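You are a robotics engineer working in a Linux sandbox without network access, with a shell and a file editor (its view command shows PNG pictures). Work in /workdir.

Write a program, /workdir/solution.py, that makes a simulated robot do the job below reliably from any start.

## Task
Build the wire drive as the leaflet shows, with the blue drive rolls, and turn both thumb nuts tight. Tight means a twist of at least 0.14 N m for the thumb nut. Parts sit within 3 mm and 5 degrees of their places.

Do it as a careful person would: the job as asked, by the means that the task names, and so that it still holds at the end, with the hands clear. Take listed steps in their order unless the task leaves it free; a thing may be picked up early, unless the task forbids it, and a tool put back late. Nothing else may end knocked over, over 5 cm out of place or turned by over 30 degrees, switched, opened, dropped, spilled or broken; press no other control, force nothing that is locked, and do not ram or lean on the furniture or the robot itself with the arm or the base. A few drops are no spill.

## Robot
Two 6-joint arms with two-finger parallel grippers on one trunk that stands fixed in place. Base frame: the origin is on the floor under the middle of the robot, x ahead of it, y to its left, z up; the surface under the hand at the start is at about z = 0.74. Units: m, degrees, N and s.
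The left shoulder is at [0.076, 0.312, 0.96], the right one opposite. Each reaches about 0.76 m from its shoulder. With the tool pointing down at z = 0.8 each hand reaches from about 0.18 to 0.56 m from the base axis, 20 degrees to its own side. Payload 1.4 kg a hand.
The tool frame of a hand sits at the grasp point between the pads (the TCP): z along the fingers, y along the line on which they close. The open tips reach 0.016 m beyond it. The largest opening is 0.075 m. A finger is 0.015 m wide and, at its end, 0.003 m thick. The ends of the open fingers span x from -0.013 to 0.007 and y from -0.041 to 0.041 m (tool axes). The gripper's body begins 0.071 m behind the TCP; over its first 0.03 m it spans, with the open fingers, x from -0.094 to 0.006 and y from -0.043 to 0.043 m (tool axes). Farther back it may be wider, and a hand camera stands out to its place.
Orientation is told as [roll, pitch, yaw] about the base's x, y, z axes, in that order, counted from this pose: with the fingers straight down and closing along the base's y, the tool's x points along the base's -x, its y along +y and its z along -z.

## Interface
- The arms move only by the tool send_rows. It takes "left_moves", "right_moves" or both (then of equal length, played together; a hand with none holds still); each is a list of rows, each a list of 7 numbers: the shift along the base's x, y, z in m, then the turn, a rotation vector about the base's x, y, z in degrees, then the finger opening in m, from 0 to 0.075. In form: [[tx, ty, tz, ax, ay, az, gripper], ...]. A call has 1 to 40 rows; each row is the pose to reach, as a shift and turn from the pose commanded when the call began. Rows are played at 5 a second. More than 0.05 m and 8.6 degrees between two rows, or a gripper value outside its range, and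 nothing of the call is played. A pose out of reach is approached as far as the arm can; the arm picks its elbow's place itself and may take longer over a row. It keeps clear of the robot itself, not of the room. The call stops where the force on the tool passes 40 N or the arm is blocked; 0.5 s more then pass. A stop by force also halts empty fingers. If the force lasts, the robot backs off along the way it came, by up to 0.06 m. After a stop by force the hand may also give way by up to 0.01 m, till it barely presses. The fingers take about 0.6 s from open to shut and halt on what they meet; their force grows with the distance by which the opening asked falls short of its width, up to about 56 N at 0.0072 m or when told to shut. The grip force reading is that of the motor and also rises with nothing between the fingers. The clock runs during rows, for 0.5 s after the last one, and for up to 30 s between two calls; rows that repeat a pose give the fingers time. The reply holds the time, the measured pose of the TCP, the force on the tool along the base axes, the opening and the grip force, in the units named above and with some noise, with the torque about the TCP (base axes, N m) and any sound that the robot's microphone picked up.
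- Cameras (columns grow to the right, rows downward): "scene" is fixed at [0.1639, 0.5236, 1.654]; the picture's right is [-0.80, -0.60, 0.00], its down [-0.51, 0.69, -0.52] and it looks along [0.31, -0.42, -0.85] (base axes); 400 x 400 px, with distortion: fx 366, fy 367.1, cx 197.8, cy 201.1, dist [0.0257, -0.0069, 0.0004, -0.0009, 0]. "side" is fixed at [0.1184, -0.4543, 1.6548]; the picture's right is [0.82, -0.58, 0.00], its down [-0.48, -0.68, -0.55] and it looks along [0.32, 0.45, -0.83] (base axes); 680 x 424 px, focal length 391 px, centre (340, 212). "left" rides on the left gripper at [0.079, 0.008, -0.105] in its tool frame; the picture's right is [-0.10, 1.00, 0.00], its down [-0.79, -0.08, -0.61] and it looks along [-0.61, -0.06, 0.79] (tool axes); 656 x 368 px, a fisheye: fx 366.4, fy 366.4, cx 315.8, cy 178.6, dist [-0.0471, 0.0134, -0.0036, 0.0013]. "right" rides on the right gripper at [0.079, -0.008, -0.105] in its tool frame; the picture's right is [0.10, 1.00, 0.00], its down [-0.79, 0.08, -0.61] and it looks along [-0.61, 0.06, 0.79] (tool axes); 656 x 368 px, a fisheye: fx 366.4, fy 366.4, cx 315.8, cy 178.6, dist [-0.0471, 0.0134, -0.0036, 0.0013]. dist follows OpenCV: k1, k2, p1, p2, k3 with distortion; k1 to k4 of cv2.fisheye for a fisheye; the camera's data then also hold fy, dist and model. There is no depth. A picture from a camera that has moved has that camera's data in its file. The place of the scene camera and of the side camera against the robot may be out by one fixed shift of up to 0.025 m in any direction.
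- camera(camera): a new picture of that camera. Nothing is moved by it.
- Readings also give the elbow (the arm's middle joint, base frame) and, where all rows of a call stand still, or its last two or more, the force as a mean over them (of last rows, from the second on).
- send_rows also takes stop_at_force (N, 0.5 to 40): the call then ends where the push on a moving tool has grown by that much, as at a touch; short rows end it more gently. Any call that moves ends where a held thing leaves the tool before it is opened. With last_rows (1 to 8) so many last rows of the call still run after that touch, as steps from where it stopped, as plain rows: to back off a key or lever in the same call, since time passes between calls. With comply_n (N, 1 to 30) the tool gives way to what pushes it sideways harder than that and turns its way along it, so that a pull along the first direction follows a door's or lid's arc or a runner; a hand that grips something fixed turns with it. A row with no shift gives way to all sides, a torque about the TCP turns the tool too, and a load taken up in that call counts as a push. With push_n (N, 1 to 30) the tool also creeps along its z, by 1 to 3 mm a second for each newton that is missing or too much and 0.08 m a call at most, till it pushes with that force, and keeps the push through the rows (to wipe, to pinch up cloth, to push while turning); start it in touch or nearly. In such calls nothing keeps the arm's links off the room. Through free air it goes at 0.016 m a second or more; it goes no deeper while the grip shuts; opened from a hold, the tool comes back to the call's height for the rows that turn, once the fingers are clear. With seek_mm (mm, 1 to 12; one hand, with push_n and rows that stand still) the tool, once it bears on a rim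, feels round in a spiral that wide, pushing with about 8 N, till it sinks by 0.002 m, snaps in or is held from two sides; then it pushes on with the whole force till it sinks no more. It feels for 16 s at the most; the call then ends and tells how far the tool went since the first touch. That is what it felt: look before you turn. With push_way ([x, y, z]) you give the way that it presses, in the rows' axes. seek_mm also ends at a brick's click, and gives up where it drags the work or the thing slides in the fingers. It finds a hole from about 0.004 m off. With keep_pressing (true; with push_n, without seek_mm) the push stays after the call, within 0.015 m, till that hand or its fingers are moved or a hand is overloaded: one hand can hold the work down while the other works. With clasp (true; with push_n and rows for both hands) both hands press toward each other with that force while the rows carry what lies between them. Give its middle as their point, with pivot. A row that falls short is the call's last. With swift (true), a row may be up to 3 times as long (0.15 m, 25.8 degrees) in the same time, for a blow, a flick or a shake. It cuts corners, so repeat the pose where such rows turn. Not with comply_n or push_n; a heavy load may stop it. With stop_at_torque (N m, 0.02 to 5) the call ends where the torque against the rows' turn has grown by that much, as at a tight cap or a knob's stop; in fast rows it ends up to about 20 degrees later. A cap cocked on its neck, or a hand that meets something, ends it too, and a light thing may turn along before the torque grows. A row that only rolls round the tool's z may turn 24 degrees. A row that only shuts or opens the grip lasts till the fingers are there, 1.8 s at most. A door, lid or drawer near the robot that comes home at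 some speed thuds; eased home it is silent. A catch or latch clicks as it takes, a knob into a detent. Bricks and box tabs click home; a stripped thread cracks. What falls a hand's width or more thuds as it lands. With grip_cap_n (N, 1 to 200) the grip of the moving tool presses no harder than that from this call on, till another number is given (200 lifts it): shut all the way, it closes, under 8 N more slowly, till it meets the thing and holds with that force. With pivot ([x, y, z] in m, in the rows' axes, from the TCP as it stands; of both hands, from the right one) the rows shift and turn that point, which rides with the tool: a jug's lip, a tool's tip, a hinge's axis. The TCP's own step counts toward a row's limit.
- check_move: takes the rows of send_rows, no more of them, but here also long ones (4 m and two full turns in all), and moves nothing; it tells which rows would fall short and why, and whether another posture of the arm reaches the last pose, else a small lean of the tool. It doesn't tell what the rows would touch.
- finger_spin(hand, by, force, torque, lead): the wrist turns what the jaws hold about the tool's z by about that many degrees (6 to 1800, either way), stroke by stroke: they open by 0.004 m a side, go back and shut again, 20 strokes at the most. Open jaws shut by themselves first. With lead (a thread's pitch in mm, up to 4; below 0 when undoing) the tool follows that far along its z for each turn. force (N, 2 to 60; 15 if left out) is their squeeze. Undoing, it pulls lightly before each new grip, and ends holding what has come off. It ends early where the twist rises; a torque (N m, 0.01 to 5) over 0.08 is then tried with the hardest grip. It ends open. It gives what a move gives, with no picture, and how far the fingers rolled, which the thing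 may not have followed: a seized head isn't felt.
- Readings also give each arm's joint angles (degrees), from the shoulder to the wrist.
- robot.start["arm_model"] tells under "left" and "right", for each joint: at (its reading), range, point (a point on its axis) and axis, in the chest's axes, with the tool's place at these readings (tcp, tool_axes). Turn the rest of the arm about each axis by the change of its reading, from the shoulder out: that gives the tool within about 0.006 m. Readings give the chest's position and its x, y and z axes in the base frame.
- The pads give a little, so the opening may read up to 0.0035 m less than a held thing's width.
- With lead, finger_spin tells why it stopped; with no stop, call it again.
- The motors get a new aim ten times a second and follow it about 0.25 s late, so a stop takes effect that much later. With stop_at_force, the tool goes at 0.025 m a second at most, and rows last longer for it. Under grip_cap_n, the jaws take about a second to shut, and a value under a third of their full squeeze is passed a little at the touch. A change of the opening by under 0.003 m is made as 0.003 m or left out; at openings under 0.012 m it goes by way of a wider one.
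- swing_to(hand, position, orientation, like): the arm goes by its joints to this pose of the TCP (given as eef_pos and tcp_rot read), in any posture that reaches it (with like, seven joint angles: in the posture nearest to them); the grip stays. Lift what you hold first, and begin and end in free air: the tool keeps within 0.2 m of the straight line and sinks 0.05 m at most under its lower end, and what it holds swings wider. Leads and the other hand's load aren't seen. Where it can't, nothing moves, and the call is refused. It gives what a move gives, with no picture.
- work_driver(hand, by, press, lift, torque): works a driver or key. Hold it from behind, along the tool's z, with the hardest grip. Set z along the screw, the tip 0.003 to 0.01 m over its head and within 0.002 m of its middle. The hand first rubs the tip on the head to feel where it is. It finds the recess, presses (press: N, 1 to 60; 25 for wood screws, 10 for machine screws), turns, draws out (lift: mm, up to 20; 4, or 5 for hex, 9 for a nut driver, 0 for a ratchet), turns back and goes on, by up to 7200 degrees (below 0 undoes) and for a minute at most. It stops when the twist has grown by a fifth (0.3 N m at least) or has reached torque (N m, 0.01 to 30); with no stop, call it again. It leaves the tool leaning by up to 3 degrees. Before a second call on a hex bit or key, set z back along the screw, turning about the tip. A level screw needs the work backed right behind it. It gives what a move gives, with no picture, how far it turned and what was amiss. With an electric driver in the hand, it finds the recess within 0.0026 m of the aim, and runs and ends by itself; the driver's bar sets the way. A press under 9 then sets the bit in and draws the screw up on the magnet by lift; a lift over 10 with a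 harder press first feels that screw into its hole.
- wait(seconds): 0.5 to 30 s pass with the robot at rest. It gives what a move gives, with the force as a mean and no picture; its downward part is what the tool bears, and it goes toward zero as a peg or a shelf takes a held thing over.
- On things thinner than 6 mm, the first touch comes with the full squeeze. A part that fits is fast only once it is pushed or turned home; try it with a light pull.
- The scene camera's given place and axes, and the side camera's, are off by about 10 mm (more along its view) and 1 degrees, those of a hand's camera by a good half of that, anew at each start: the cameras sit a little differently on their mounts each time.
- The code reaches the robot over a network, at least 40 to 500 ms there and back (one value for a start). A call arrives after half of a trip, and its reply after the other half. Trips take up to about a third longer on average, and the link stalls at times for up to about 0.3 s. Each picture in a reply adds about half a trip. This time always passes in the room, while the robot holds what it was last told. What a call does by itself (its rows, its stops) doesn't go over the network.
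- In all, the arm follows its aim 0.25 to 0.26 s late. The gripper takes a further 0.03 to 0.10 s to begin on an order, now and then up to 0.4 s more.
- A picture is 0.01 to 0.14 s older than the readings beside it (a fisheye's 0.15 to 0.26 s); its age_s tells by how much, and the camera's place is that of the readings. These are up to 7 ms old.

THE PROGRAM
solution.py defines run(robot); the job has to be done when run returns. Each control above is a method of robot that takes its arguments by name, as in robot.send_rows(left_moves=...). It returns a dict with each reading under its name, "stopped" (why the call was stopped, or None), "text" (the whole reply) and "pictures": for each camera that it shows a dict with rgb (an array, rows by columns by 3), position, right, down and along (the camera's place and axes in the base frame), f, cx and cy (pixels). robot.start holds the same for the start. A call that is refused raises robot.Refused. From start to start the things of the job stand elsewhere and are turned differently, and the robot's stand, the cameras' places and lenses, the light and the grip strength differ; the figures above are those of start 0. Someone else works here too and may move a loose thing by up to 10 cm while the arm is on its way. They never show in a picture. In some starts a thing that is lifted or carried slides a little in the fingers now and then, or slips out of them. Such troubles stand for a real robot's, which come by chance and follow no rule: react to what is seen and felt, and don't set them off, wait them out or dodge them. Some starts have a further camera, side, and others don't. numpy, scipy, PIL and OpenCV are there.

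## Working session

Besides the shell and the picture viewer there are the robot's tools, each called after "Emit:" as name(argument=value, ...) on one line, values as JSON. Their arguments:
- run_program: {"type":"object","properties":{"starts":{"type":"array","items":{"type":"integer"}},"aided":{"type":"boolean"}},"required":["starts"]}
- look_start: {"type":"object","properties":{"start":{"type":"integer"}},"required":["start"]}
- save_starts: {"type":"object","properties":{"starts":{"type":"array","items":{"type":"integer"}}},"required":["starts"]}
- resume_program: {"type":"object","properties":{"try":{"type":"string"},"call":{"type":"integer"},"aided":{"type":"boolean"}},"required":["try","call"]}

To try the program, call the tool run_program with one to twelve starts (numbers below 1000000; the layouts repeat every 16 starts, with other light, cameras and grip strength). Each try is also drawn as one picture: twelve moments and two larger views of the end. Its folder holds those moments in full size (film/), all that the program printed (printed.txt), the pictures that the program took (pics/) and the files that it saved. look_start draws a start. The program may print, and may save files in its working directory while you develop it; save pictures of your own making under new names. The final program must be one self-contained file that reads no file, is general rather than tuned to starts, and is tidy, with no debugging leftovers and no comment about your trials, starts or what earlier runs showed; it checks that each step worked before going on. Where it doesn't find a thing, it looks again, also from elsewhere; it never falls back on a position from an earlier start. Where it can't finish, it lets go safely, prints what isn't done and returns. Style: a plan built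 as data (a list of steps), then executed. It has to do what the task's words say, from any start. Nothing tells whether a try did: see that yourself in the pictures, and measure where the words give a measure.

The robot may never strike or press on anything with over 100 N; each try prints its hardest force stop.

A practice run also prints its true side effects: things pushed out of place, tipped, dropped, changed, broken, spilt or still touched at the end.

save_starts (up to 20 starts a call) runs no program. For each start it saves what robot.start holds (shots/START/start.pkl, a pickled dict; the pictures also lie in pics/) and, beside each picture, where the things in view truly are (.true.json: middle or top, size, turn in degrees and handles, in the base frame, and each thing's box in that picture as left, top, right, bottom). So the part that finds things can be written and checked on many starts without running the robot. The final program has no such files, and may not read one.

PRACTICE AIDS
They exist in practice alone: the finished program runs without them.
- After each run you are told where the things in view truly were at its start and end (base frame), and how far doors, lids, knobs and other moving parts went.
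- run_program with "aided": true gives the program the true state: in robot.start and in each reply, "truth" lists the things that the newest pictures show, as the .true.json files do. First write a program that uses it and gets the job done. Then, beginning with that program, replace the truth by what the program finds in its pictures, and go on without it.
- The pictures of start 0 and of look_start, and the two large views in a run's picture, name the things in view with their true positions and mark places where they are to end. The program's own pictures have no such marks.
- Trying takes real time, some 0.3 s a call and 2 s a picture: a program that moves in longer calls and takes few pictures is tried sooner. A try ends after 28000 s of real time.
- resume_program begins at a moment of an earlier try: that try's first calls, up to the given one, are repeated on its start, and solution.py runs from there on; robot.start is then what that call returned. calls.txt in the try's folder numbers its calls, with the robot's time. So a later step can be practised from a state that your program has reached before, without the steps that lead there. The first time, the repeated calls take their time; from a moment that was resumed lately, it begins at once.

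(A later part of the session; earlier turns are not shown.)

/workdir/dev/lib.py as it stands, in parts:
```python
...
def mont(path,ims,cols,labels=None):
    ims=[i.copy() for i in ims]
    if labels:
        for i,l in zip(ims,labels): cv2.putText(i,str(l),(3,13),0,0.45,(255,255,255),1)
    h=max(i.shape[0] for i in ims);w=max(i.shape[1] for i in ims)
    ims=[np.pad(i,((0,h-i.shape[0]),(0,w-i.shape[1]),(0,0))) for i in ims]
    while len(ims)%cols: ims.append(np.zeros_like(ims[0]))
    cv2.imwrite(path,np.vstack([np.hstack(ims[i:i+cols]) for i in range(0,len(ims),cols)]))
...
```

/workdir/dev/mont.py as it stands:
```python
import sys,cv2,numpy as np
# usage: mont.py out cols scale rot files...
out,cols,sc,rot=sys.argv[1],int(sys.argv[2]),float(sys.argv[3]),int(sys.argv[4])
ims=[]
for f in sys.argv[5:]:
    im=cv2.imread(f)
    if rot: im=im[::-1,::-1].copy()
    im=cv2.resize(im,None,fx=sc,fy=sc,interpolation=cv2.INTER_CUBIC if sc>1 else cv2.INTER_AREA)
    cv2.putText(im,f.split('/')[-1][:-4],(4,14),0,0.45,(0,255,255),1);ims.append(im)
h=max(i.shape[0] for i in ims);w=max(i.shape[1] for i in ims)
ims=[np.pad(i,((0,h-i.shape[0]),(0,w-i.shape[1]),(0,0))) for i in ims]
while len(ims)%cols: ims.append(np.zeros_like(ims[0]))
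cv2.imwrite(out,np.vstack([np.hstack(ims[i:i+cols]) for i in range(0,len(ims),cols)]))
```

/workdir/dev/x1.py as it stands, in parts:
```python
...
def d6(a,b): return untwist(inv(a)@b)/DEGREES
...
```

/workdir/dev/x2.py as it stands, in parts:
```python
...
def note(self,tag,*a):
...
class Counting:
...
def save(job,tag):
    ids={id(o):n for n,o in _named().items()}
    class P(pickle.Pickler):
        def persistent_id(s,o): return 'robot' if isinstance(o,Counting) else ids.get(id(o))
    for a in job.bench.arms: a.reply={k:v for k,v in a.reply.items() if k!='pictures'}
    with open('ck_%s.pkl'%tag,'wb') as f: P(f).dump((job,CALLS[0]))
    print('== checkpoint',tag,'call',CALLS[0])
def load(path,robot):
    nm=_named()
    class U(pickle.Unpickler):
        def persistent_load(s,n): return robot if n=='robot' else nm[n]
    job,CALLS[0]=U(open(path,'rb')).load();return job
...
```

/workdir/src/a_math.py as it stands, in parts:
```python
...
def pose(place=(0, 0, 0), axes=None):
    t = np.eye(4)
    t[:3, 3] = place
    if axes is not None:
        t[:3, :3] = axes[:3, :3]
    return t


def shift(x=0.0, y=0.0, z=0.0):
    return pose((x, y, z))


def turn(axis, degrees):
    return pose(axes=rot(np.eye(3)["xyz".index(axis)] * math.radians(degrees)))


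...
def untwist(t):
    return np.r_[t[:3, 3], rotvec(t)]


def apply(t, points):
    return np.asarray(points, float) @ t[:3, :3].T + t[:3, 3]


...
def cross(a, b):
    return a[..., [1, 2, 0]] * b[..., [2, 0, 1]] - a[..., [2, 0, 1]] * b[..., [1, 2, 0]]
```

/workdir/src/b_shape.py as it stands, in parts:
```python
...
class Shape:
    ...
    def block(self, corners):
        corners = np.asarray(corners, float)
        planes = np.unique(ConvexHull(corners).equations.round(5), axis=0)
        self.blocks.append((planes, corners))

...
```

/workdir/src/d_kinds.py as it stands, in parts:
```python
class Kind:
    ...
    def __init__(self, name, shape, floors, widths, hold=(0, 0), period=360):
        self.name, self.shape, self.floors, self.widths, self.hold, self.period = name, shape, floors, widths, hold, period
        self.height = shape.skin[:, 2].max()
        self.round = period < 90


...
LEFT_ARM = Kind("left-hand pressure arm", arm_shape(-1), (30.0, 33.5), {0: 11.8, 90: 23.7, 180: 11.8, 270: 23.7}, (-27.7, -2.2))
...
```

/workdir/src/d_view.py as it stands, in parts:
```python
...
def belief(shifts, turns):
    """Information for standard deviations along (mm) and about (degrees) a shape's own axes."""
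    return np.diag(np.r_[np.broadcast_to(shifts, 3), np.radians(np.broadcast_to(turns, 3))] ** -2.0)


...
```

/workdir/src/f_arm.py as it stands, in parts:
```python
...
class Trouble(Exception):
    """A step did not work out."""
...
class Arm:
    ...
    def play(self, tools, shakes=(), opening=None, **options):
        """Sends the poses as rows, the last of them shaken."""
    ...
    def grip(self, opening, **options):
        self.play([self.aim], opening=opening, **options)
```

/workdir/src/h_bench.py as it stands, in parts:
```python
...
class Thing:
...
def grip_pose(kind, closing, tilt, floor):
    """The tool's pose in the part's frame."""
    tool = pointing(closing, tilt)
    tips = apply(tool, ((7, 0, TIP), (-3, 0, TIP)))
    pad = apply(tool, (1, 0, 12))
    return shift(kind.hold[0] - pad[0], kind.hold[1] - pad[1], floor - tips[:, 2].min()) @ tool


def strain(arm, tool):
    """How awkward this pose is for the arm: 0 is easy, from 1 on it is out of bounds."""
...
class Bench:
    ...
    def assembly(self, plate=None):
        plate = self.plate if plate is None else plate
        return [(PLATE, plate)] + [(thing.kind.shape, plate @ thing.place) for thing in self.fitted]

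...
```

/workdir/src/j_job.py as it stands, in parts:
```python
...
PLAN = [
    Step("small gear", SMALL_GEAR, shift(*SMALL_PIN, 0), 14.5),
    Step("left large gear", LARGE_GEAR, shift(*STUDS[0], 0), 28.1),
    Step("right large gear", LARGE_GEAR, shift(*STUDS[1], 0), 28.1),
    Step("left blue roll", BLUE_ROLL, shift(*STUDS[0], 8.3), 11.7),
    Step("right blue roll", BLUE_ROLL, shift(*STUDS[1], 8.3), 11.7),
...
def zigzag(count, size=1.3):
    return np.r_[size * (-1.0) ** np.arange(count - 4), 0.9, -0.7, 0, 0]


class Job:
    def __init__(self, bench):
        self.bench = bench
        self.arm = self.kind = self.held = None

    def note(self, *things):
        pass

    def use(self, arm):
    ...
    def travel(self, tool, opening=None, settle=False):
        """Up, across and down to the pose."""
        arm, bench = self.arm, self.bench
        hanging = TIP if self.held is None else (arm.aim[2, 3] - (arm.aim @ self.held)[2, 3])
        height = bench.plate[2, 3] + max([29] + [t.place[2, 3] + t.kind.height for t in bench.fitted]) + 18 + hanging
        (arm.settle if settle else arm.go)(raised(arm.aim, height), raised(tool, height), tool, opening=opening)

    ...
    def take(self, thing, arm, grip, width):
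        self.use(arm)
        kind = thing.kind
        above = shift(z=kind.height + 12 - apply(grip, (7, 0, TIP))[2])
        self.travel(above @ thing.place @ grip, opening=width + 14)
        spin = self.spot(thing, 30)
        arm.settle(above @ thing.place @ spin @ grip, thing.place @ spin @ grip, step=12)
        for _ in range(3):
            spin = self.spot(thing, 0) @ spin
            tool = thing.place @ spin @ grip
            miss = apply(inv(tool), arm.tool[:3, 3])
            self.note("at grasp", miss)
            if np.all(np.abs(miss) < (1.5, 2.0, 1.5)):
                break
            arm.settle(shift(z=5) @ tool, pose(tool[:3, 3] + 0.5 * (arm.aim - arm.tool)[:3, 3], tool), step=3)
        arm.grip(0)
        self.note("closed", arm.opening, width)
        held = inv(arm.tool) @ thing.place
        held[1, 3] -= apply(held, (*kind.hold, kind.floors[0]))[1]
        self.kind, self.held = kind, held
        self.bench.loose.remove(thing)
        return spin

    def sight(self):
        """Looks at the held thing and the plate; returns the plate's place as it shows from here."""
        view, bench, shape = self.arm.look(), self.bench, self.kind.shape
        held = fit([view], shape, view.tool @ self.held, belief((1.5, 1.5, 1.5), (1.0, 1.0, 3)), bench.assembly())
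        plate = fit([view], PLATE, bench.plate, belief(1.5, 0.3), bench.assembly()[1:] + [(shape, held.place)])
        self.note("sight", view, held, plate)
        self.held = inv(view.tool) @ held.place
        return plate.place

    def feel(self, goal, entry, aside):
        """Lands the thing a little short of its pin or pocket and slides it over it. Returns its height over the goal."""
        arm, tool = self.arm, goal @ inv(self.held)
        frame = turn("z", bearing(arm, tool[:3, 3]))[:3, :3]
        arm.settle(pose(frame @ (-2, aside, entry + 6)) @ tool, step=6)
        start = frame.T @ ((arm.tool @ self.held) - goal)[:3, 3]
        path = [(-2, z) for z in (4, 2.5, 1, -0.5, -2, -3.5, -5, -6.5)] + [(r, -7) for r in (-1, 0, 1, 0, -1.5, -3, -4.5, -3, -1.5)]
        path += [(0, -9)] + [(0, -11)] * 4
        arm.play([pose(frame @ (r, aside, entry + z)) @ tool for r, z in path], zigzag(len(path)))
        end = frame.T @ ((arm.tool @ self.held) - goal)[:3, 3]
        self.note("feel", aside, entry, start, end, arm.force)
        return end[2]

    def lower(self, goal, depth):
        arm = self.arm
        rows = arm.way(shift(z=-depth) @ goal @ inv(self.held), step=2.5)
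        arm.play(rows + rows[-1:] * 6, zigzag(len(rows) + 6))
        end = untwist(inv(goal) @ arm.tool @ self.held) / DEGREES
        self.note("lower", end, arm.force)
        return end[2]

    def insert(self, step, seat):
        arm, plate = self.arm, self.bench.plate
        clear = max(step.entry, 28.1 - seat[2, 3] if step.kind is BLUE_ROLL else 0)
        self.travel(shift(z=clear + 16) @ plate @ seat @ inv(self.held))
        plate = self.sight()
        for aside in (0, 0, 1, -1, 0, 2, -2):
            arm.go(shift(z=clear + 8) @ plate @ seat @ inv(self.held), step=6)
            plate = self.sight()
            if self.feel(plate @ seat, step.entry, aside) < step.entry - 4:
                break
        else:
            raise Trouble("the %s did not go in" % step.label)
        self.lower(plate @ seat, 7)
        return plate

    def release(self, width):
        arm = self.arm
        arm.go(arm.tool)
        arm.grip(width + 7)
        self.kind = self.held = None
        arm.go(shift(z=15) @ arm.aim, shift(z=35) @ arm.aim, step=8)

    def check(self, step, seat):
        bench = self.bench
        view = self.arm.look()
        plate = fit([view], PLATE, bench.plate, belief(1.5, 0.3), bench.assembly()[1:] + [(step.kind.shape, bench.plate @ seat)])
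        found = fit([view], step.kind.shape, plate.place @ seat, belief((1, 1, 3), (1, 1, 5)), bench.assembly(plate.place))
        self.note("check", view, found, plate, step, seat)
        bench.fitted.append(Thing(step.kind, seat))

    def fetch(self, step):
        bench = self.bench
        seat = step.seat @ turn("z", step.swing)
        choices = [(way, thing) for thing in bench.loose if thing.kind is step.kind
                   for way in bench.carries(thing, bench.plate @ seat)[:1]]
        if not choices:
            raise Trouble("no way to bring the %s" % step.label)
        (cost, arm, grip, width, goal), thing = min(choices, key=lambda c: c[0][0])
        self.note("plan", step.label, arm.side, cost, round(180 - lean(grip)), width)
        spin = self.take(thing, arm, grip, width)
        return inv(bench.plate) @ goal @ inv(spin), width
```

```bash
cd /workdir; cat runs/022_start4/out.txt | grep -v ^back | cut -c1-260
```

```text
[131 273s] sight held 0.41 [ 0.03 -0.04  0.03 -0.08 -0.06  0.  ] plate 0.67 [-0.71  0.79  0.09  0.07  0.23  0.17]
[133 282s] feel 0 7.80 [-2.34 -0.3  13.04] [-1.07 -0.42  8.35] [-1.1  0.   3. ]
turned 134 285 real 21 [  1.15  -0.68   7.99   0.18  -0.02 -38.6 ] lag [ 0.    1.02 -0.14 -0.77  0.12  1.36] [-0.28, 0.16, 0.02] 24.80 50.0
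pulled 135 287 real 25 [  1.59  -0.64   8.89  -0.26  -0.48 -39.71] lag [ 0.06 -0.64 -0.88  0.8  -0.04  0.3 ] [0.28, -0.14, -0.01] 24.80 49.9
turned 189 138 297 real 43 [  1.21  -1.23   2.44  -0.13   0.01 -74.38] lag [ 0.06  0.83 -0.85 -0.07  0.11  0.63] [0.1, -0.03, 0.03] 25.00 18.9
turned 339 140 306 real 55 [  0.87  -1.78  -1.51  -0.57  -0.04 -74.3 ] lag [ 0.13  0.54 -1.17  0.41  0.49  0.76] [0.15, -0.11, 0.02] 25.00 18.5
turned 488 142 315 real 69 [  0.96  -2.12  -2.81  -0.68  -0.03 -74.3 ] lag [ 0.15  0.6  -1.6   0.75  0.59  0.78] [0.07, 0.06, 0.04] 24.80 18.2
turned 637 144 324 real 83 [  1.12  -1.36  -1.84  -0.72  -0.33 -74.48] lag [ 0.19 -0.18  0.14 -0.53  0.52  0.64] [0.07, -0.04, 0.0] 24.80 19.4
turned 787 146 334 real 95 [  2.23  -0.13   1.95  -0.13   0.01 -74.28] lag [ 0.22  0.72 -0.75  0.02  0.13  0.9 ] [0.0, -0.03, 0.03] 24.70 19.2
turned 936 148 344 real 109 [  0.92  -1.17   0.19  -0.49  -0.25 -74.46] lag [ 0.12  0.01  0.23 -0.68  0.35  0.6 ] [0.16, -0.17, 0.06] 24.80 19.5
turned 1086 150 353 real 128 [  1.88  -0.89  -0.66  -0.15  -0.09 -74.51] lag [ 0.13  0.6  -1.12  0.32  0.09  0.58] [0.12, -0.01, 0.05] 24.70 19.3
turned 1235 152 364 real 146 [  2.69  -0.33  -0.47  -0.26  -0.18 -74.43] lag [ 0.27  0.41 -0.71  0.04  0.18  0.79] [0.02, -0.04, 0.08] 24.70 18.4
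turned 1385 154 373 real 159 [  1.56  -0.57   0.14  -0.15  -0.09 -74.41] lag [ 0.12  0.45 -0.65  0.03  0.1   0.67] [0.07, -0.01, 0.06] 24.70 18.0
turned 1534 156 382 real 173 [  1.82  -0.68  -0.76  -0.24   0.02 -74.08] lag [ 0.18  0.75 -1.42  0.69  0.23  1.07] [-0.02, -0.1, 0.07] 24.70 18.4
turned 1683 158 392 real 188 [  1.88  -0.55  -0.64  -0.03  -0.   -74.48] lag [ 0.12  0.71 -1.33  0.54  0.01  0.6 ] [0.04, -0.18, 0.03] 24.70 18.0
turned 1832 160 401 real 201 [  2.55  -0.19   2.02  -0.26  -0.19 -74.23] lag [ 0.27  0.42 -0.16 -0.46  0.19  1.  ] [0.11, -0.17, 0.07] 24.70 18.0
turned 1982 162 411 real 216 [  1.99  -0.6    3.06  -0.12   0.11 -74.25] lag [ 0.17  1.03 -1.1   0.15  0.15  0.89] [-0.03, -0.02, 0.03] 24.70 18.2
turned 2131 164 420 real 232 [  1.61  -0.77   2.83  -0.25  -0.08 -74.5 ] lag [ 0.15  0.53 -0.19 -0.56  0.19  0.59] [0.08, -0.18, 0.03] 24.70 18.3
   !! 166 send_rows stopped in row 5 (right hand): the torque grew by the amount asked; the commanded pose is now the measured one ["right joints allow a turn about the tool's z of: [170.0, -60.0]", 'stopped in row 5 (right hand): the torque grew by the amount
turned 2151 166 426 real 240 [-1.15 -0.46  3.35  0.03  0.11 55.48] lag [0. 0. 0. 0. 0. 0.] [0.02, 0.04, -0.16] 24.70 18.7
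== checkpoint t call 167
shut 168 430 real 246 [-0.17  0.18 -1.02 -0.04 -0.13 40.72] lag [-0.06 -0.29  0.29 -0.46 -0.    0.6 ] [-0.01, 0.0, -0.01] 24.80 49.9
t 38 169 431 real 247 [-0.26  0.12 -0.92 -0.04 -0.11 40.12] lag [-0.05 -0.43  0.6  -0.87  0.35  1.99] [-0.01, 0.02, 0.12] 24.80 49.3
t 36 170 432 real 249 [-0.04  0.44 -0.79  0.05 -0.01 38.21] lag [ 0.02 -0.33  0.43 -0.71  0.49  2.13] [-0.12, 0.14, 0.23] 24.80 49.6
t 34 171 432 real 251 [-0.6  -0.31 -1.39 -0.08  0.01 36.54] lag [-0.05 -0.43  0.49 -0.8   0.61  2.36] [0.05, 0.02, 0.18] 24.80 50.2
t 32 172 433 real 253 [-0.32 -0.21 -1.48 -0.13 -0.03 34.64] lag [-0.02 -0.49  0.59 -0.9   0.63  2.48] [0.02, 0.01, 0.24] 24.80 50.3
t 30 173 434 real 254 [ 0.35  0.62 -0.77 -0.11  0.01 32.43] lag [ 0.1  -0.49  0.76 -1.    0.66  2.39] [0.01, -0.1, 0.29] 24.80 49.8
t 28 174 435 real 256 [-0.    0.42 -0.95 -0.09  0.05 30.53] lag [ 0.07 -0.46  0.65 -0.88  0.71  2.44] [-0.12, -0.1, 0.23] 24.80 49.8
t 26 175 436 real 257 [-0.44  0.16 -0.93 -0.01  0.01 28.6 ] lag [-0.01 -0.35  0.45 -0.69  0.67  2.44] [0.01, 0.05, 0.29] 24.80 50.0
t 24 176 437 real 259 [-0.29  0.43 -1.02 -0.    0.04 27.2 ] lag [ 0.04 -0.41  0.53 -0.75  0.87  3.06] [-0.04, -0.06, 0.41] 24.70 49.8
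t 22 177 438 real 260 [-1.09  0.16 -0.81  0.   -0.06 25.26] lag [-0.09 -0.47  0.7  -0.85  0.78  3.02] [-0.01, -0.04, 0.39] 24.70 50.4
t 20 178 439 real 262 [-0.88  0.56 -1.01 -0.06 -0.09 22.86] lag [-0.05 -0.6   0.9  -0.91  0.68  2.66] [0.0, -0.09, 0.36] 24.50 50.0
t 18 179 440 real 264 [-0.96  0.84 -1.09 -0.03  0.08 21.19] lag [ 0.03 -0.58  0.82 -0.78  0.95  3.  ] [-0.01, -0.1, 0.3] 24.50 49.6
t 16 180 440 real 265 [-0.76  0.95 -1.27  0.1  -0.04 19.83] lag [ 0.   -0.49  0.62 -0.61  0.97  3.63] [-0.05, -0.06, 0.47] 24.50 49.8
t 14 181 442 real 268 [-1.39  0.96 -0.96  0.17 -0.09 18.3 ] lag [-0.07 -0.52  0.73 -0.65  1.03  4.03] [0.02, 0.0, 0.56] 24.30 49.4
t 12 182 442 real 270 [-0.85  1.85 -1.17  0.1  -0.12 16.1 ] lag [ 0.03 -0.74  1.09 -0.82  1.01  3.92] [0.02, 0.06, 0.56] 24.10 50.5
t 10 183 443 real 271 [-1.02  2.13 -1.05  0.19 -0.03 14.8 ] lag [ 0.06 -0.68  1.   -0.67  1.26  4.61] [-0.04, 0.1, 0.71] 24.10 50.6
t 8 184 444 real 273 [-0.93  2.18 -1.35  0.17 -0.15 13.77] lag [ 0.05 -0.78  1.14 -0.78  1.45  5.56] [-0.04, 0.04, 0.75] 24.10 49.7
t 6 185 445 real 275 [-1.41  2.2  -1.14  0.29 -0.28 12.11] lag [-0.05 -0.77  1.15 -0.71  1.37  5.83] [0.07, 0.14, 0.87] 24.30 50.4
t 4 186 446 real 276 [-1.56  2.44 -1.22  0.35 -0.31  9.37] lag [-0.08 -0.77  1.12 -0.57  1.09  5.11] [0.06, 0.16, 0.74] 24.50 49.4
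t 2 187 447 real 278 [-1.55  2.32 -1.31  0.35 -0.28  7.17] lag [-0.08 -0.7   0.96 -0.41  1.06  4.91] [0.09, 0.09, 0.65] 24.70 49.9
t 0 188 448 real 280 [-1.73  2.22 -1.11  0.35 -0.24  4.77] lag [-0.11 -0.65  0.9  -0.33  0.96  4.5 ] [0.03, 0.15, 0.61] 24.70 50.1
t -2 189 449 real 281 [-1.19  2.5  -1.3   0.36 -0.21  2.27] lag [-0.04 -0.6   0.76 -0.17  0.85  4.08] [0.04, 0.04, 0.53] 24.80 50.3
t -4 190 450 real 283 [-1.18  2.67 -1.1   0.36 -0.18  0.27] lag [-0.02 -0.59  0.78 -0.15  0.88  4.1 ] [0.0, 0.05, 0.52] 24.80 49.5
t -6 191 451 real 285 [-1.14  2.65 -1.29  0.36 -0.14 -2.23] lag [-0.02 -0.55  0.66 -0.02  0.75  3.61] [0.03, -0.01, 0.41] 24.70 49.9
t -8 192 452 real 287 [-1.21  2.96 -1.27  0.46 -0.05 -4.62] lag [-0.01 -0.47  0.5   0.2   0.64  3.24] [0.05, 0.01, 0.29] 24.70 49.4
t -10 193 453 real 288 [-1.12  3.44 -0.96  0.51  0.11 -6.79] lag [ 0.06 -0.37  0.37  0.4   0.7   3.12] [-0.05, -0.02, 0.31] 24.50 50.3
t -12 194 454 real 290 [-1.05  3.55 -0.94  0.65  0.1  -9.32] lag [ 0.02 -0.26  0.14  0.61  0.43  2.61] [0.0, 0.03, 0.27] 24.50 50.4
t -14 195 454 real 292 [ -0.75   3.48  -0.94   0.69   0.03 -10.55] lag [ 0.03 -0.17 -0.03  0.76  0.56  3.39] [0.03, 0.05, 0.38] 24.30 50.1
t -16 196 455 real 294 [ -0.06   3.37  -1.25   0.56   0.09 -12.12] lag [ 0.14 -0.1  -0.24  0.9   0.82  3.88] [0.05, -0.06, 0.43] 24.10 50.1
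t -18 197 456 real 296 [  0.41   3.43  -0.85   0.64  -0.06 -13.98] lag [ 0.13 -0.04 -0.25  0.87  0.68  4.06] [-0.02, -0.1, 0.49] 24.10 50.1
t -20 198 457 real 298 [  0.4    3.02  -1.26   0.55  -0.08 -15.28] lag [ 0.13 -0.03 -0.37  0.99  0.9   4.73] [0.08, -0.05, 0.7] 24.10 49.6
t -22 199 458 real 300 [  0.68   3.23  -1.46   0.55  -0.06 -16.48] lag [ 0.19  0.03 -0.53  1.23  1.13  5.57] [-0.01, 0.07, 0.72] 24.10 50.5
t -24 200 459 real 302 [ -0.05   3.13  -1.14   0.73   0.03 -18.08] lag [ 0.1   0.27 -0.93  1.68  1.13  5.9 ] [-0.02, 0.09, 0.88] 24.30 49.8
t -26 201 460 real 304 [  0.15   3.75  -0.96   0.67  -0.06 -20.6 ] lag [ 0.13 -0.   -0.38  1.28  0.94  5.44] [0.11, 0.05, 0.7] 24.50 49.6
t -28 202 461 real 305 [  0.32   3.04  -1.28   0.58  -0.06 -23.3 ] lag [ 0.11  0.06 -0.55  1.27  0.78  4.74] [-0.01, -0.03, 0.55] 24.70 50.2
t -30 203 462 real 307 [  0.86   2.8   -1.22   0.38  -0.09 -25.49] lag [ 0.18  0.01 -0.41  1.05  0.83  4.6 ] [-0.07, -0.05, 0.57] 24.70 50.1
t -32 204 463 real 308 [  0.72   2.01  -1.23   0.4   -0.15 -27.72] lag [ 0.09  0.14 -0.66  1.13  0.66  4.32] [0.02, 0.0, 0.52] 24.80 49.8
t -34 205 463 real 310 [  0.42   1.44  -0.79   0.15  -0.37 -30.27] lag [ 0.03 -0.25  0.21  0.24  0.52  3.71] [0.07, 0.11, 0.43] 24.80 49.9
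t -36 206 464 real 312 [  0.93   1.    -1.11   0.02  -0.26 -32.64] lag [ 0.11 -0.09 -0.16  0.42  0.6   3.4 ] [0.03, -0.02, 0.38] 24.70 50.5
t -38 207 465 real 313 [  0.94   0.73  -1.1    0.11  -0.21 -34.44] lag [ 0.08  0.16 -0.63  0.81  0.59  3.59] [-0.03, -0.03, 0.36] 24.70 50.3
t -40 208 466 real 315 [  1.83   1.25  -0.85  -0.08  -0.3  -37.26] lag [ 0.22 -0.14  0.03  0.16  0.5   2.9 ] [0.03, 0.04, 0.26] 24.50 50.1
t -42 209 467 real 316 [  1.14   0.7   -1.23   0.11  -0.22 -39.06] lag [ 0.08  0.13 -0.61  0.73  0.4   3.  ] [0.01, 0.02, 0.35] 24.50 49.9
t -44 210 468 real 318 [  0.94   0.8   -0.85   0.12  -0.3  -40.28] lag [ 0.06  0.12 -0.5   0.76  0.49  3.77] [0.15, 0.04, 0.56] 24.30 50.1
t -46 211 469 real 320 [  1.16   1.01  -1.24   0.21  -0.25 -42.08] lag [ 0.08  0.25 -0.86  1.14  0.46  4.01] [0.0, 0.0, 0.48] 24.10 50.2
t -48 212 470 real 322 [  1.61   1.35  -0.88   0.13  -0.43 -43.93] lag [ 0.13  0.01 -0.31  0.72  0.44  4.23] [0.06, 0.07, 0.64] 24.10 50.0
```

```bash
cd /workdir; python3 - <<'E'
p='src/j_job.py';s=open(p).read()
s=s.replace('''        self.lower(plate @ seat, 7)
        return plate
''','''        self.lower(plate @ seat, 7)
        if step.swing:
            seat = seat @ turn("z", -step.swing)
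            self.lower(plate @ seat @ turn("z", -step.swing / 2), 3)
        return seat

    def screw(self, step, seat, width):
        arm, plate = self.arm, self.bench.plate
        self.travel(shift(z=step.entry + 16) @ plate @ seat @ inv(self.held))
        plate = self.sight()

        def at(height, yaw):
            return shift(z=height) @ plate @ seat @ turn("z", yaw) @ inv(self.held)

        def state():
            return untwist(inv(plate @ seat) @ arm.tool @ self.held) / DEGREES

        def stroke(height, end, size, **options):
            yaw = state()[5]
            yaws = np.linspace(yaw, end, math.ceil(abs(end - yaw) / size) + 1)[1:]
            return arm.play([arm.aim] + [at(height, a) for a in np.r_[yaws, [end] * 3]], (1.5, -1.1, 0), **options)

        yaws = [a for a in range(-150, 151, 5) if strain(arm, at(0, a)) < 0.9]
        low, high = max(min(yaws), -150), min(max(yaws), 150)
        middle = (low + high) / 2
        low, high = max(low, middle - 80), min(high, middle + 80)
        first = float(np.clip(0, low + 35, high))
        for aside in (0, 0, 1, -1, 0):
            arm.go(at(step.entry + 8, first), step=6)
            plate = self.sight()
            self.feel(plate @ seat @ turn("z", first), step.entry, aside)
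            arm.play([at(-2, first - a) for a in (5, 10, 15, 20, 25, 30, 35, 35)] + [at(z, first - 35) for z in (3, 8, 13, 17, 17, 17, 17)], zigzag(15))
            self.note("pull", state(), low, high)
            if state()[2] < step.entry + 3.5:
                break
        else:
            raise Trouble("the thread did not take the %s" % step.label)
        arm.go(at(step.entry, first - 35), step=4)
        turned = 35
        for _ in range(30):
            stroke(-1, high, 18, opening=width + 9, swift=True)
            stroke(-2, low, 16 if turned < 1750 else 7.5, opening=0, grip_cap_n=20, stop_at_torque=0.15, swift=turned < 1750)
            turned += high - state()[5]
            self.note("turned", turned, state())
            if "torque" in (arm.reply["stopped"] or "") and turned > 1500:
                break
        stroke(-1, middle + 25, 18, opening=width + 9, swift=True)
        arm.grip(0, grip_cap_n=200)
        for yaw in middle + 25 - np.arange(4, 60, 4):
            arm.play([at(-2, yaw)] * 2)
            lag = state()[5] - yaw
            self.note("tight", lag, arm.reply[arm.side + "_moment"])
            if lag > 2.8 and arm.reply[arm.side + "_moment"][2] > 0.33:
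                break
        return seat
''')
open(p,'w').write(s)
E
cat > solution.py <<'E'
import sys; sys.path.insert(0,'/workdir/dev')
from x2 import *
@logged
def run(robot):
    robot=Counting(robot);t0=time.time()
    J=load('/workdir/runs/022_start4/ck_t.pkl',robot);B=J.bench;arm=J.arm
    arm.grip(36,grip_cap_n=200);J.release(26);B.fitted.append(Thing(NUT,PLAN[5].seat))
    for i,st in list(enumerate(PLAN))[7:]:
        try: seat,width=J.fetch(st)
        except Trouble as e: print('TROUBLE',e);continue
        seat=J.insert(st,seat);J.release(width);J.check(st,seat);save(J,i);print('real',time.time()-t0)
E
```

```text
(no output)
```

Emit:
resume_program(try="022_start4", call=167)

```text
start 4: the program ran to its end; ended at 527 s after 42 calls; force stops 0; side effects: wd spare0 was pushed out of place; wd guide is still touched; picture: runs/023_start4/film.png
truly, at the start (base frame, m): small gear middle [0.43, 0.12, 0.749], turned -106.0 degrees; large gear middle [0.34, 0.058, 0.75], turned -62.0 degrees; drive roll middle [0.408, -0.238, 0.746], turned -77.0 degrees; left-hand pressure arm middle [0.551, 0.321, 0.761], turned -61.0 degrees; tensioner middle [0.638, -0.255, 0.752], turned -97.0 degrees; large gear middle [0.427, 0.256, 0.75], turned -71.0 degrees; drive roll middle [0.544, -0.402, 0.746], turned -79.0 degrees; right-hand pressure arm middle [0.587, 0.131, 0.761], turned -94.0 degrees; tensioner middle [0.756, -0.253, 0.752], turned -84.0 degrees; middle wire guide middle [0.461, 0.067, 0.757], turned -123.0 degrees; inlet guide middle [0.525, 0.202, 0.757], turned -97.0 degrees; thumb nut middle [0.626, -0.35, 0.747], turned -116.0 degrees; thumb nut middle [0.357, -0.331, 0.747], turned -120.0 degrees; drive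 roll middle [0.463, -0.315, 0.746], turned -90.0 degrees
truly, at the end (base frame, m): small gear middle [0.47, -0.05, 0.799], turned -119.0 degrees; large gear middle [0.483, -0.019, 0.8], turned -83.0 degrees; drive roll middle [0.483, -0.08, 0.804], turned -13.0 degrees; left-hand pressure arm middle [0.551, 0.321, 0.761], turned -61.0 degrees; tensioner middle [0.638, -0.255, 0.752], turned -97.0 degrees; large gear middle [0.483, -0.081, 0.8], turned -103.0 degrees; drive roll middle [0.544, -0.402, 0.746], turned -79.0 degrees; right-hand pressure arm middle [0.587, 0.131, 0.761], turned -94.0 degrees; tensioner middle [0.756, -0.253, 0.752], turned -84.0 degrees; middle wire guide middle [0.502, -0.051, 0.807], turned -86.0 degrees; inlet guide middle [0.525, 0.202, 0.757], turned -97.0 degrees; thumb nut middle [0.626, -0.35, 0.747], turned -116.0 degrees; thumb nut middle [0.483, -0.019, 0.818], turned -77.0 degrees; drive roll middle [0.483, -0.018, 0.804], turned 79.0 degrees; drive roll middle [0.538, -0.24, 0.746], turned -90.0 degrees; leaflet middle [0.814, 0.013, 0.873], turned -77.0 degrees
```

```bash
cd /workdir; cat runs/023_start4/out.txt | cut -c1-260
```

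```text
[171 433s] plan middle guide left 4.49 32 13.80
[174 442s] spot middle wire guide 30 0.56 [ 0.06 -7.18 -6.63 -1.07  1.75 -0.13]
[176 446s] spot middle wire guide 0 0.58 [-0.31 -0.58  0.68 -0.07 -0.14 -0.88]
[176 446s] at grasp [-0.14 -0.02 -1.94]
[178 451s] spot middle wire guide 0 0.57 [ 0.17 -0.53  0.25 -0.05  0.09  0.42]
[178 451s] at grasp [-0.76  0.08 -0.84]
[179 452s] closed 13.10 13.80
[181 455s] sight held 0.61 [-0.41 -0.24  0.47  0.69  0.38 -2.66] plate 0.58 [ 3.63 -1.8  -0.21  0.05 -0.43 -0.06]
[183 457s] sight held 0.68 [-0.2   0.05  0.01  0.78  0.2  -0.66] plate 0.58 [ 3.67 -2.4   0.07  0.16 -0.26 -0.1 ]
[185 465s] feel 0 6.50 [-3.77  0.23 10.22] [0.72 0.29 3.79] [-1.5  1.5  2.1]
[187 467s] sight held 0.68 [-0.17  0.23  0.12  0.18 -0.01  0.03] plate 0.58 [ 3.17 -2.   -0.34  0.1  -0.32 -0.08]
[189 476s] feel 0 6.50 [-4.5  -1.51  7.56] [-1.21 -0.45  5.85] [ 1.3 -0.2  3.4]
[191 477s] sight held 0.66 [ 0.09  0.   -0.08  0.17  0.1  -0.13] plate 0.60 [ 1.95 -1.29  0.04  0.08 -0.32 -0.05]
[193 486s] feel 1 6.50 [-3.44  0.14 10.82] [1.82 1.41 5.17] [-2.3  2.5  1.3]
[195 488s] sight held 0.68 [-0.77 -0.02  0.63  0.1  -0.54 -0.12] plate 0.59 [ 2.74 -1.7  -0.13  0.07 -0.27 -0.02]
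[197 496s] feel -1 6.50 [-4.24 -0.58  7.21] [ 0.53 -0.12  5.25] [-1.   0.2  1.5]
[199 498s] sight held 0.67 [ 0.34  0.01 -0.03  0.05 -0.25  0.01] plate 0.57 [ 1.95 -1.08 -0.25  0.02 -0.27  0.03]
[201 506s] feel 0 6.50 [-3.73 -0.66  8.8 ] [ 0.74 -0.24  5.65] [-1.1  0.   2.8]
[203 508s] sight held 0.64 [-0.1  -0.11 -0.28 -0.38  0.41  0.34] plate 0.59 [ 2.51 -1.63 -0.38  0.04 -0.33 -0.02]
[205 517s] feel 2 6.50 [-3.21  2.09  9.34] [0.89 1.3  5.7 ] [-0.9  1.3  1.9]
[207 518s] sight held 0.67 [-0.38 -0.01  0.23  0.21  0.08 -0.34] plate 0.57 [ 2.62 -1.64  0.33  0.08 -0.28 -0.03]
[209 527s] feel -2 6.50 [-4.91 -1.97  7.18] [-0.21 -1.71  5.21] [-1.9  0.6  2.2]
Traceback (most recent call last):
  File "/workdir/dev/x1.py", line 59, in run
    try: f(robot)
         ~^^^^^^^
  File "solution.py", line 11, in run
    seat=J.insert(st,seat);J.release(width);J.check(st,seat);save(J,i);print('real',time.time()-t0)
  File "/workdir/src/j_job.py", line 139, in insert
    raise Trouble("the %s did not go in" % step.label)
lib.Trouble: the middle guide did not go in
```

```bash
cd /workdir; ls runs/023_start4/*.png;  python3 - <<'E'
import sys; sys.path.insert(0,'/workdir/dev')
from lib import *
fs=sorted(glob.glob('runs/023_start4/s*.png'))
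ims=[cv2.resize(np.clip(cv2.imread(f)[150:650,400:950]*1.5,0,255).astype('uint8'),None,fx=1.4,fy=1.4,interpolation=cv2.INTER_CUBIC) for f in [fs[i] for i in (2,4,5,10)]]
mont('v/a.png',ims,2)
E
```

```text
runs/023_start4/film.png
runs/023_start4/s01_spot.png
runs/023_start4/s02_spot.png
runs/023_start4/s03_spot.png
runs/023_start4/s04_sight.png
runs/023_start4/s05_sight.png
runs/023_start4/s06_sight.png
runs/023_start4/s07_sight.png
runs/023_start4/s08_sight.png
runs/023_start4/s09_sight.png
runs/023_start4/s10_sight.png
runs/023_start4/s11_sight.png
```

View /workdir/v/a.png

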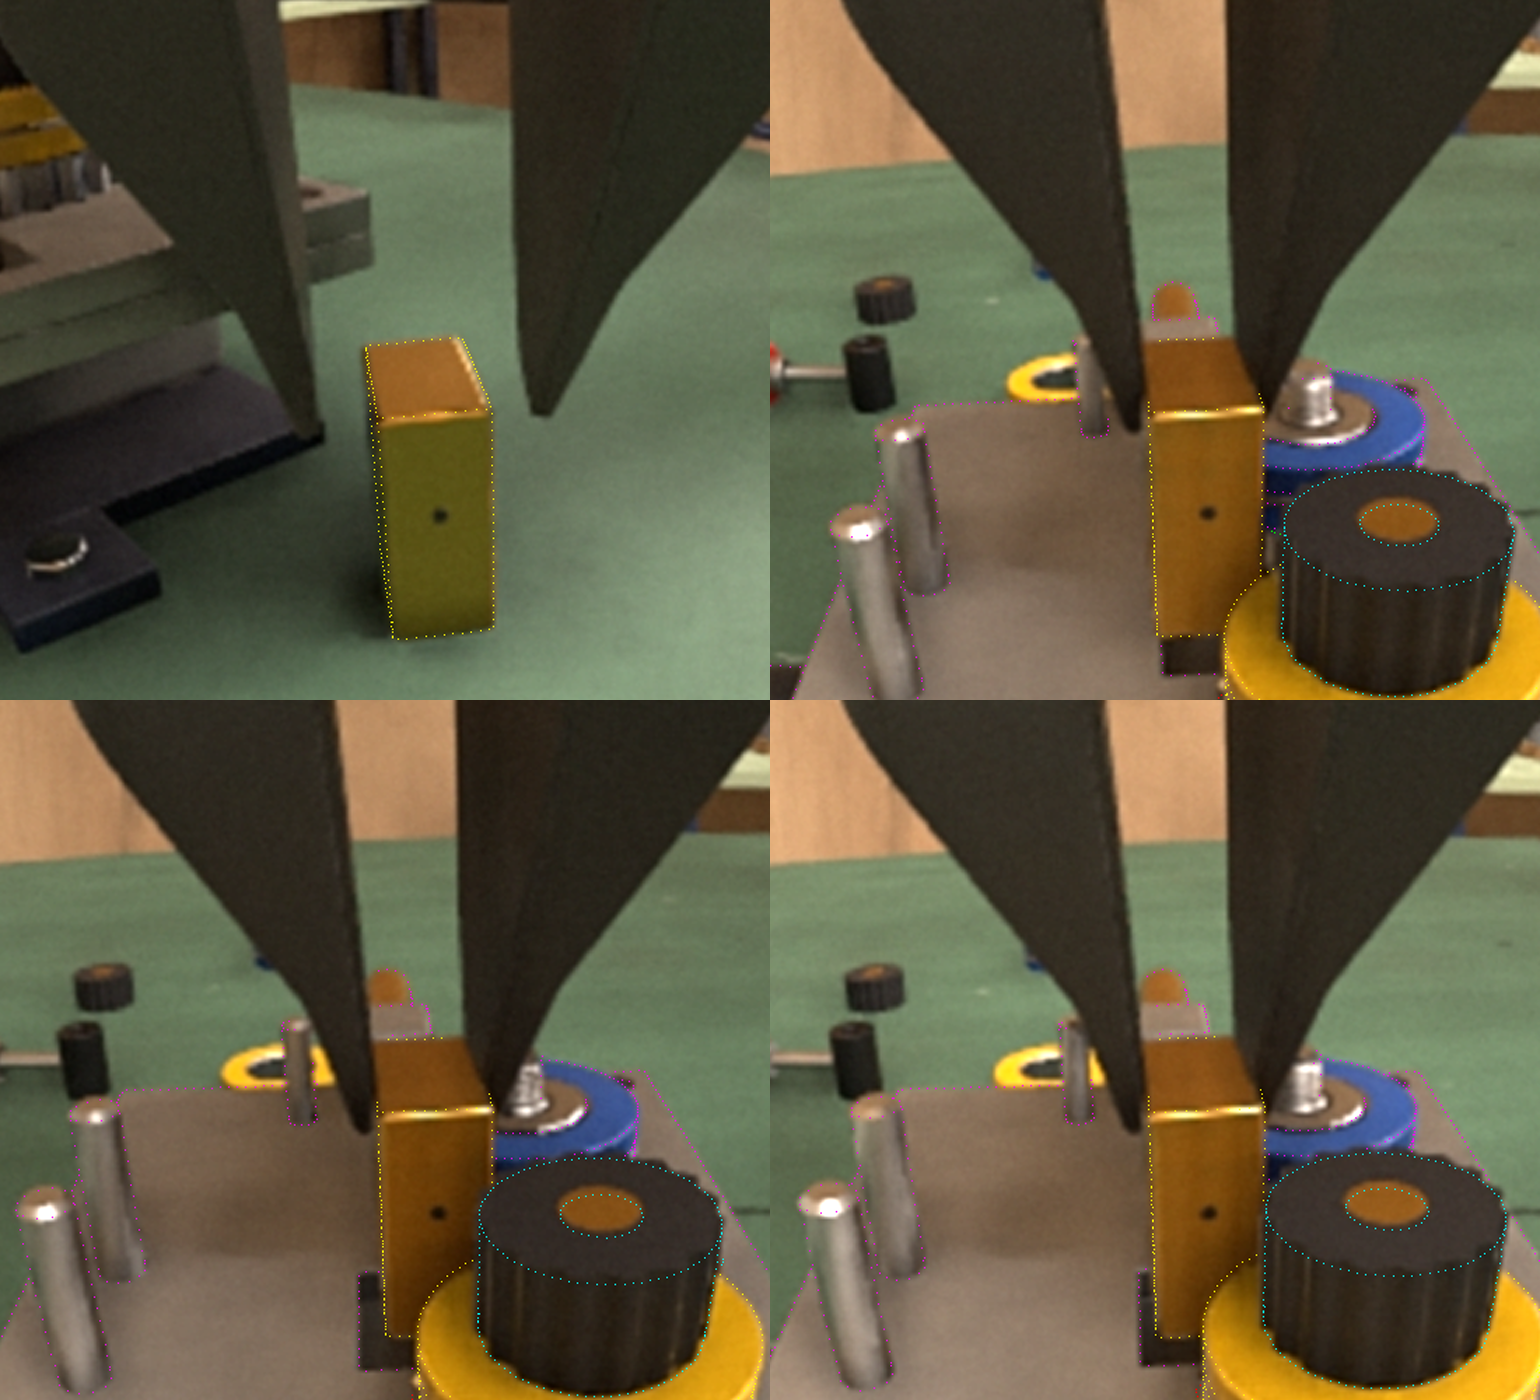

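```bash
cd /workdir; python3 - <<'E'
p='src/j_job.py';s=open(p).read()
s=s.replace('''        held = inv(arm.tool) @ thing.place
        held[1, 3] -= apply(held, (*kind.hold, kind.floors[0]))[1]
        self.kind, self.held = kind, held
''','''        self.kind = kind
        self.held, self.firmness = squared(kind, inv(arm.tool) @ thing.place)
        self.expected = self.held
''')
s=s.replace('''        held = fit([view], shape, view.tool @ self.held, belief((1.5, 1.5, 1.5), (1.0, 1.0, 3)), bench.assembly())
''','''        held = fit([view], shape, view.tool @ self.held, self.firmness, bench.assembly(), view.tool @ self.expected)
''')
s=s.replace('''class Job:''','''def squared(kind, held):
    """The thing's pose in the tool once the pads have centred and squared it, and how well that is known."""
    closing = math.degrees(math.atan2(-held[1, 0], held[1, 1]))
    contact = pose((*kind.hold, kind.floors[0] + 3), turn("z", 90 * round(closing / 90) if kind.flat else closing))
    now = held @ contact
    now = pose(now[:3, 3] * (1, 0, 1), rot(cross(now[:3, 1], np.array([0, 1.0, 0]))) @ now[:3, :3])
    axes = contact[:3, :3].T
    change = np.block([[axes, axes @ cross(contact[:3, 3], np.eye(3))], [np.zeros((3, 3)), axes]])
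    return now @ inv(contact), change.T @ belief((1.2, 0.4, 1.2), (0.6, 0.8, 0.3 if kind.flat else 5)) @ change


class Job:''')
s=s.replace('''        arm.play([pose(frame @ (r, aside, entry + z)) @ tool for r, z in path], zigzag(len(path)))
''','''        wiggle = np.sin(np.arange(len(path)) * 1.1) * np.r_[np.zeros(6), np.full(len(path) - 10, 2.0 * self.kind.flat), np.zeros(4)]
        arm.play([pose(frame @ (r, aside, entry + z)) @ goal @ turn("z", a) @ inv(self.held) for (r, z), a in zip(path, wiggle)], zigzag(len(path)))
''')
open(p,'w').write(s)
p='src/d_kinds.py';s=open(p).read()
s=s.replace("        self.round = period < 90\n","        self.round, self.flat = period < 90, len(widths) <= 4\n")
open(p,'w').write(s)
E
python3 - <<'E'
import sys; sys.path.insert(0,'/workdir/dev')
from x2 import *
# check adjoint
k=LEFT_ARM;h=inv(grip_pose(k,90,24,30))@turn('z',2)@shift(1,1,0);H,P=squared(k,h);print(d6(inv(grip_pose(k,90,24,30)),H))
c=pose((*k.hold,33));x=untwist(c@turn('y',1)@inv(c));print(x@P@x, (1/0.6)**2)
E
```

```text
[-0.    0.07  0.    0.   -0.    0.  ]
2.777905196942333 2.777777777777778
```

Emit:
resume_program(try="022_start4", call=167)

```text
start 4: the program ran to its end; ended at 599 s after 85 calls; force stops 0; side effects: wd spare0 was pushed out of place; picture: runs/024_start4/film.png
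truly, at the start (base frame, m): small gear middle [0.43, 0.12, 0.749], turned -106.0 degrees; large gear middle [0.34, 0.058, 0.75], turned -62.0 degrees; drive roll middle [0.408, -0.238, 0.746], turned -77.0 degrees; left-hand pressure arm middle [0.551, 0.321, 0.761], turned -61.0 degrees; tensioner middle [0.638, -0.255, 0.752], turned -97.0 degrees; large gear middle [0.427, 0.256, 0.75], turned -71.0 degrees; drive roll middle [0.544, -0.402, 0.746], turned -79.0 degrees; right-hand pressure arm middle [0.587, 0.131, 0.761], turned -94.0 degrees; tensioner middle [0.756, -0.253, 0.752], turned -84.0 degrees; middle wire guide middle [0.461, 0.067, 0.757], turned -123.0 degrees; inlet guide middle [0.525, 0.202, 0.757], turned -97.0 degrees; thumb nut middle [0.626, -0.35, 0.747], turned -116.0 degrees; thumb nut middle [0.357, -0.331, 0.747], turned -120.0 degrees; drive roll middle [0.463, -0.315, 0.746], turned -90.0 degrees
truly, at the end (base frame, m): small gear middle [0.47, -0.05, 0.799], turned -119.0 degrees; large gear middle [0.483, -0.019, 0.8], turned -84.0 degrees; drive roll middle [0.483, -0.08, 0.804], turned -13.0 degrees; left-hand pressure arm middle [0.53, -0.009, 0.811], turned -87.0 degrees; tensioner middle [0.551, 0.02, 0.802], turned -90.0 degrees; large gear middle [0.483, -0.081, 0.8], turned -103.0 degrees; drive roll middle [0.544, -0.402, 0.746], turned -79.0 degrees; right-hand pressure arm middle [0.587, 0.131, 0.761], turned -94.0 degrees; tensioner middle [0.756, -0.253, 0.752], turned -84.0 degrees; middle wire guide middle [0.503, -0.05, 0.801], turned -90.0 degrees; inlet guide middle [0.503, 0.019, 0.801], turned -90.0 degrees; thumb nut middle [0.626, -0.35, 0.747], turned -116.0 degrees; thumb nut middle [0.483, -0.019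, 0.818], turned -77.0 degrees; drive roll middle [0.482, -0.018, 0.804], turned 78.0 degrees; drive roll middle [0.538, -0.24, 0.746], turned -90.0 degrees; leaflet middle [0.814, 0.013, 0.873], turned -77.0 degrees
```

```bash
cd /workdir; cat runs/024_start4/out.txt | cut -c1-260
```

```text
[171 433s] plan middle guide left 4.49 32 13.80
[174 442s] spot middle wire guide 30 0.54 [-0.52 -7.21 -6.66 -0.98  1.74  0.02]
[176 446s] spot middle wire guide 0 0.62 [ 0.3  -0.67  0.59 -0.   -0.08 -1.66]
[176 446s] at grasp [-1.26  1.11 -4.29]
[178 450s] spot middle wire guide 0 0.63 [ 0.09 -1.4   0.3  -0.16 -0.03 -0.83]
[178 450s] at grasp [-0.57 -1.72  0.53]
[179 452s] closed 13.10 13.80
[181 455s] sight held 0.51 [-0.39 -0.1   0.46 -0.02 -0.71 -0.17] plate 0.58 [ 3.61 -1.86 -0.05  0.   -0.36 -0.15]
[183 456s] sight held 0.51 [-0.26 -0.    0.25  0.02  0.9   0.01] plate 0.33 [ 0.56 -1.89 -0.89  0.01  0.2  -0.43]
[185 465s] feel 0 6.50 [-0.82  1.63  7.48] [1.22 0.29 6.07] [1.  0.3 3.6]
[187 466s] sight held 0.56 [-0.29  0.37  0.26  0.73  0.13  0.21] plate 0.58 [ 2.84 -1.95 -0.29  0.08 -0.29 -0.11]
[189 475s] feel 0 6.50 [-3.25 -0.35  9.95] [ 0.66 -0.71  0.03] [0.5 0.1 1.3]
[190 478s] lower [ 0.95  0.11 -0.28  0.63 -0.62  0.27] [-1.5  1.7  1.2]
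[194 481s] CHECK middle guide 0.63 [ 0.07 -0.14  0.07 -0.19 -0.13 -0.53] plate 0.55
== checkpoint 7 call 194
real 83.25178980827332
[194 481s] plan inlet guide left 3.55 16 15.50
[196 485s] spot inlet guide 30 0.43 [-9.77 -6.39 -6.72 -1.53  3.64 -2.58]
[198 489s] spot inlet guide 0 0.56 [0.68 0.81 0.74 0.04 0.01 3.68]
[198 489s] at grasp [-0.21 -0.6  -2.48]
[200 494s] spot inlet guide 0 0.51 [ 0.85 -0.46  0.4  -0.2   0.02  0.23]
[200 494s] at grasp [ 0.9  -0.8   1.57]
[202 498s] spot inlet guide 0 0.53 [-0.41  0.14 -0.18 -0.1  -0.02  0.05]
[202 498s] at grasp [ 0.27 -0.05 -0.2 ]
[203 499s] closed 14.90 15.50
[205 502s] sight held 0.52 [-0.31  0.18  0.98  0.08  0.33 -0.08] plate 0.62 [ 1.43 -1.08 -0.79 -0.02 -0.42 -0.04]
[207 504s] sight held 0.54 [ 0.46  0.2  -0.08  0.42 -0.49  0.13] plate 0.66 [ 1.23 -1.54  0.31 -0.06 -0.44 -0.03]
[209 512s] feel 0 6.50 [-5.79  0.22  7.97] [ 0.51  0.73 -0.2 ] [ 0.5 -0.4  2.1]
[210 514s] lower [-0.39  0.87 -0.31  0.46 -0.2   0.12] [0.6 0.2 3.8]
[214 518s] CHECK inlet guide 0.63 [-0.46  0.48  1.35 -0.18 -0.21 -0.97] plate 0.61
== checkpoint 8 call 214
real 140.2218496799469
[214 518s] plan left pressure arm left 1.16 32 23.70
[216 524s] spot left-hand pressure arm 30 0.50 [-15.31   3.49  -7.34  -0.88   1.99   1.22]
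[218 528s] spot left-hand pressure arm 0 0.55 [ 2.21 -1.14  1.36  0.34  0.34 -1.03]
[218 528s] at grasp [-0.41  1.97  0.6 ]
[219 530s] closed 23.60 23.70
[221 533s] sight held 0.55 [ 0.31  0.08  0.31  0.78  0.04 -0.1 ] plate 0.55 [ 0.31  1.78 -1.02 -0.09  0.1   0.06]
[223 535s] sight held 0.54 [-0.02 -0.04  0.02 -0.06 -0.04  0.04] plate 0.50 [-0.65  3.01 -0.49  0.03 -0.06  0.21]
[225 544s] feel 0 28.90 [-6.51  0.28 30.3 ] [-0.57 -0.95 17.74] [-0.6  1.1 -1.2]
[226 548s] lower [ 0.76 -0.17 -0.5   0.28 -0.02 -0.11] [ 0.6 -0.1  2. ]
[227 550s] lower [-0.35 -0.33 -0.14  0.08  0.   -0.2 ] [ 0.1  0.5 -1. ]
[231 554s] CHECK left pressure arm 0.57 [-0.06  0.6   0.02  0.29 -0.27  1.91] plate 0.50
== checkpoint 9 call 231
real 186.126238822937
TROUBLE no way to bring the right pressure arm
[231 554s] plan left tensioner right 4.50 32 16.20
[234 564s] spot tensioner 30 0.55 [-8.52  1.58 -2.63 -0.32  1.37  1.3 ]
[236 568s] spot tensioner 0 0.57 [ 1.46  0.23 -0.05 -0.08  0.   -0.12]
[236 568s] at grasp [-0.02  1.08 -1.92]
[238 572s] spot tensioner 0 0.56 [ 0.62  0.15  0.26 -0.07 -0.06 -0.18]
[238 572s] at grasp [-1.85  1.51 -1.3 ]
[240 576s] spot tensioner 0 0.56 [-0.14 -0.06 -0.27 -0.12 -0.06  0.22]
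[240 576s] at grasp [-0.99 -0.26 -0.37]
[241 578s] closed 15.80 16.20
[243 581s] sight held 0.57 [-0.18 -0.24  0.17 -0.33  0.17  0.53] plate 0.56 [ 1.72  2.05  0.31  0.11  0.14 -0.11]
[245 582s] sight held 0.57 [-0.    0.02  0.   -0.09  0.05 -0.06] plate 0.56 [ 0.93  2.02  0.61  0.03  0.14 -0.26]
[247 591s] feel 0 21.00 [-3.61  1.85 25.62] [-2.48  1.49 11.56] [-1.3 -1.3 -0.4]
[248 594s] lower [ 0.69 -2.42  1.29 -0.31 -0.36  0.49] [-2.5 -2.5  0.4]
[252 598s] CHECK left tensioner 0.48 [-0.14 -0.41  0.43 -0.19 -0.    0.36] plate 0.56
== checkpoint 11 call 252
real 244.66232919692993
TROUBLE no way to bring the right tensioner
```

```bash
cd /workdir; ls runs/024_start4/s*check.png runs/024_start4/film | tr '\n' ' '; python3 dev/mont.py v/a.png 2 0.6 0 runs/024_start4/s*check.png
```

```text
runs/024_start4/s07_check.png runs/024_start4/s14_check.png runs/024_start4/s19_check.png runs/024_start4/s26_check.png  runs/024_start4/film: 00_426s.png 01_451s.png 02_451s.png 03_475s.png 04_502s.png 05_502s.png 06_528s.png 07_528s.png 08_560s.png 09_591s.png 10_591s.png 11_599s.png 
```

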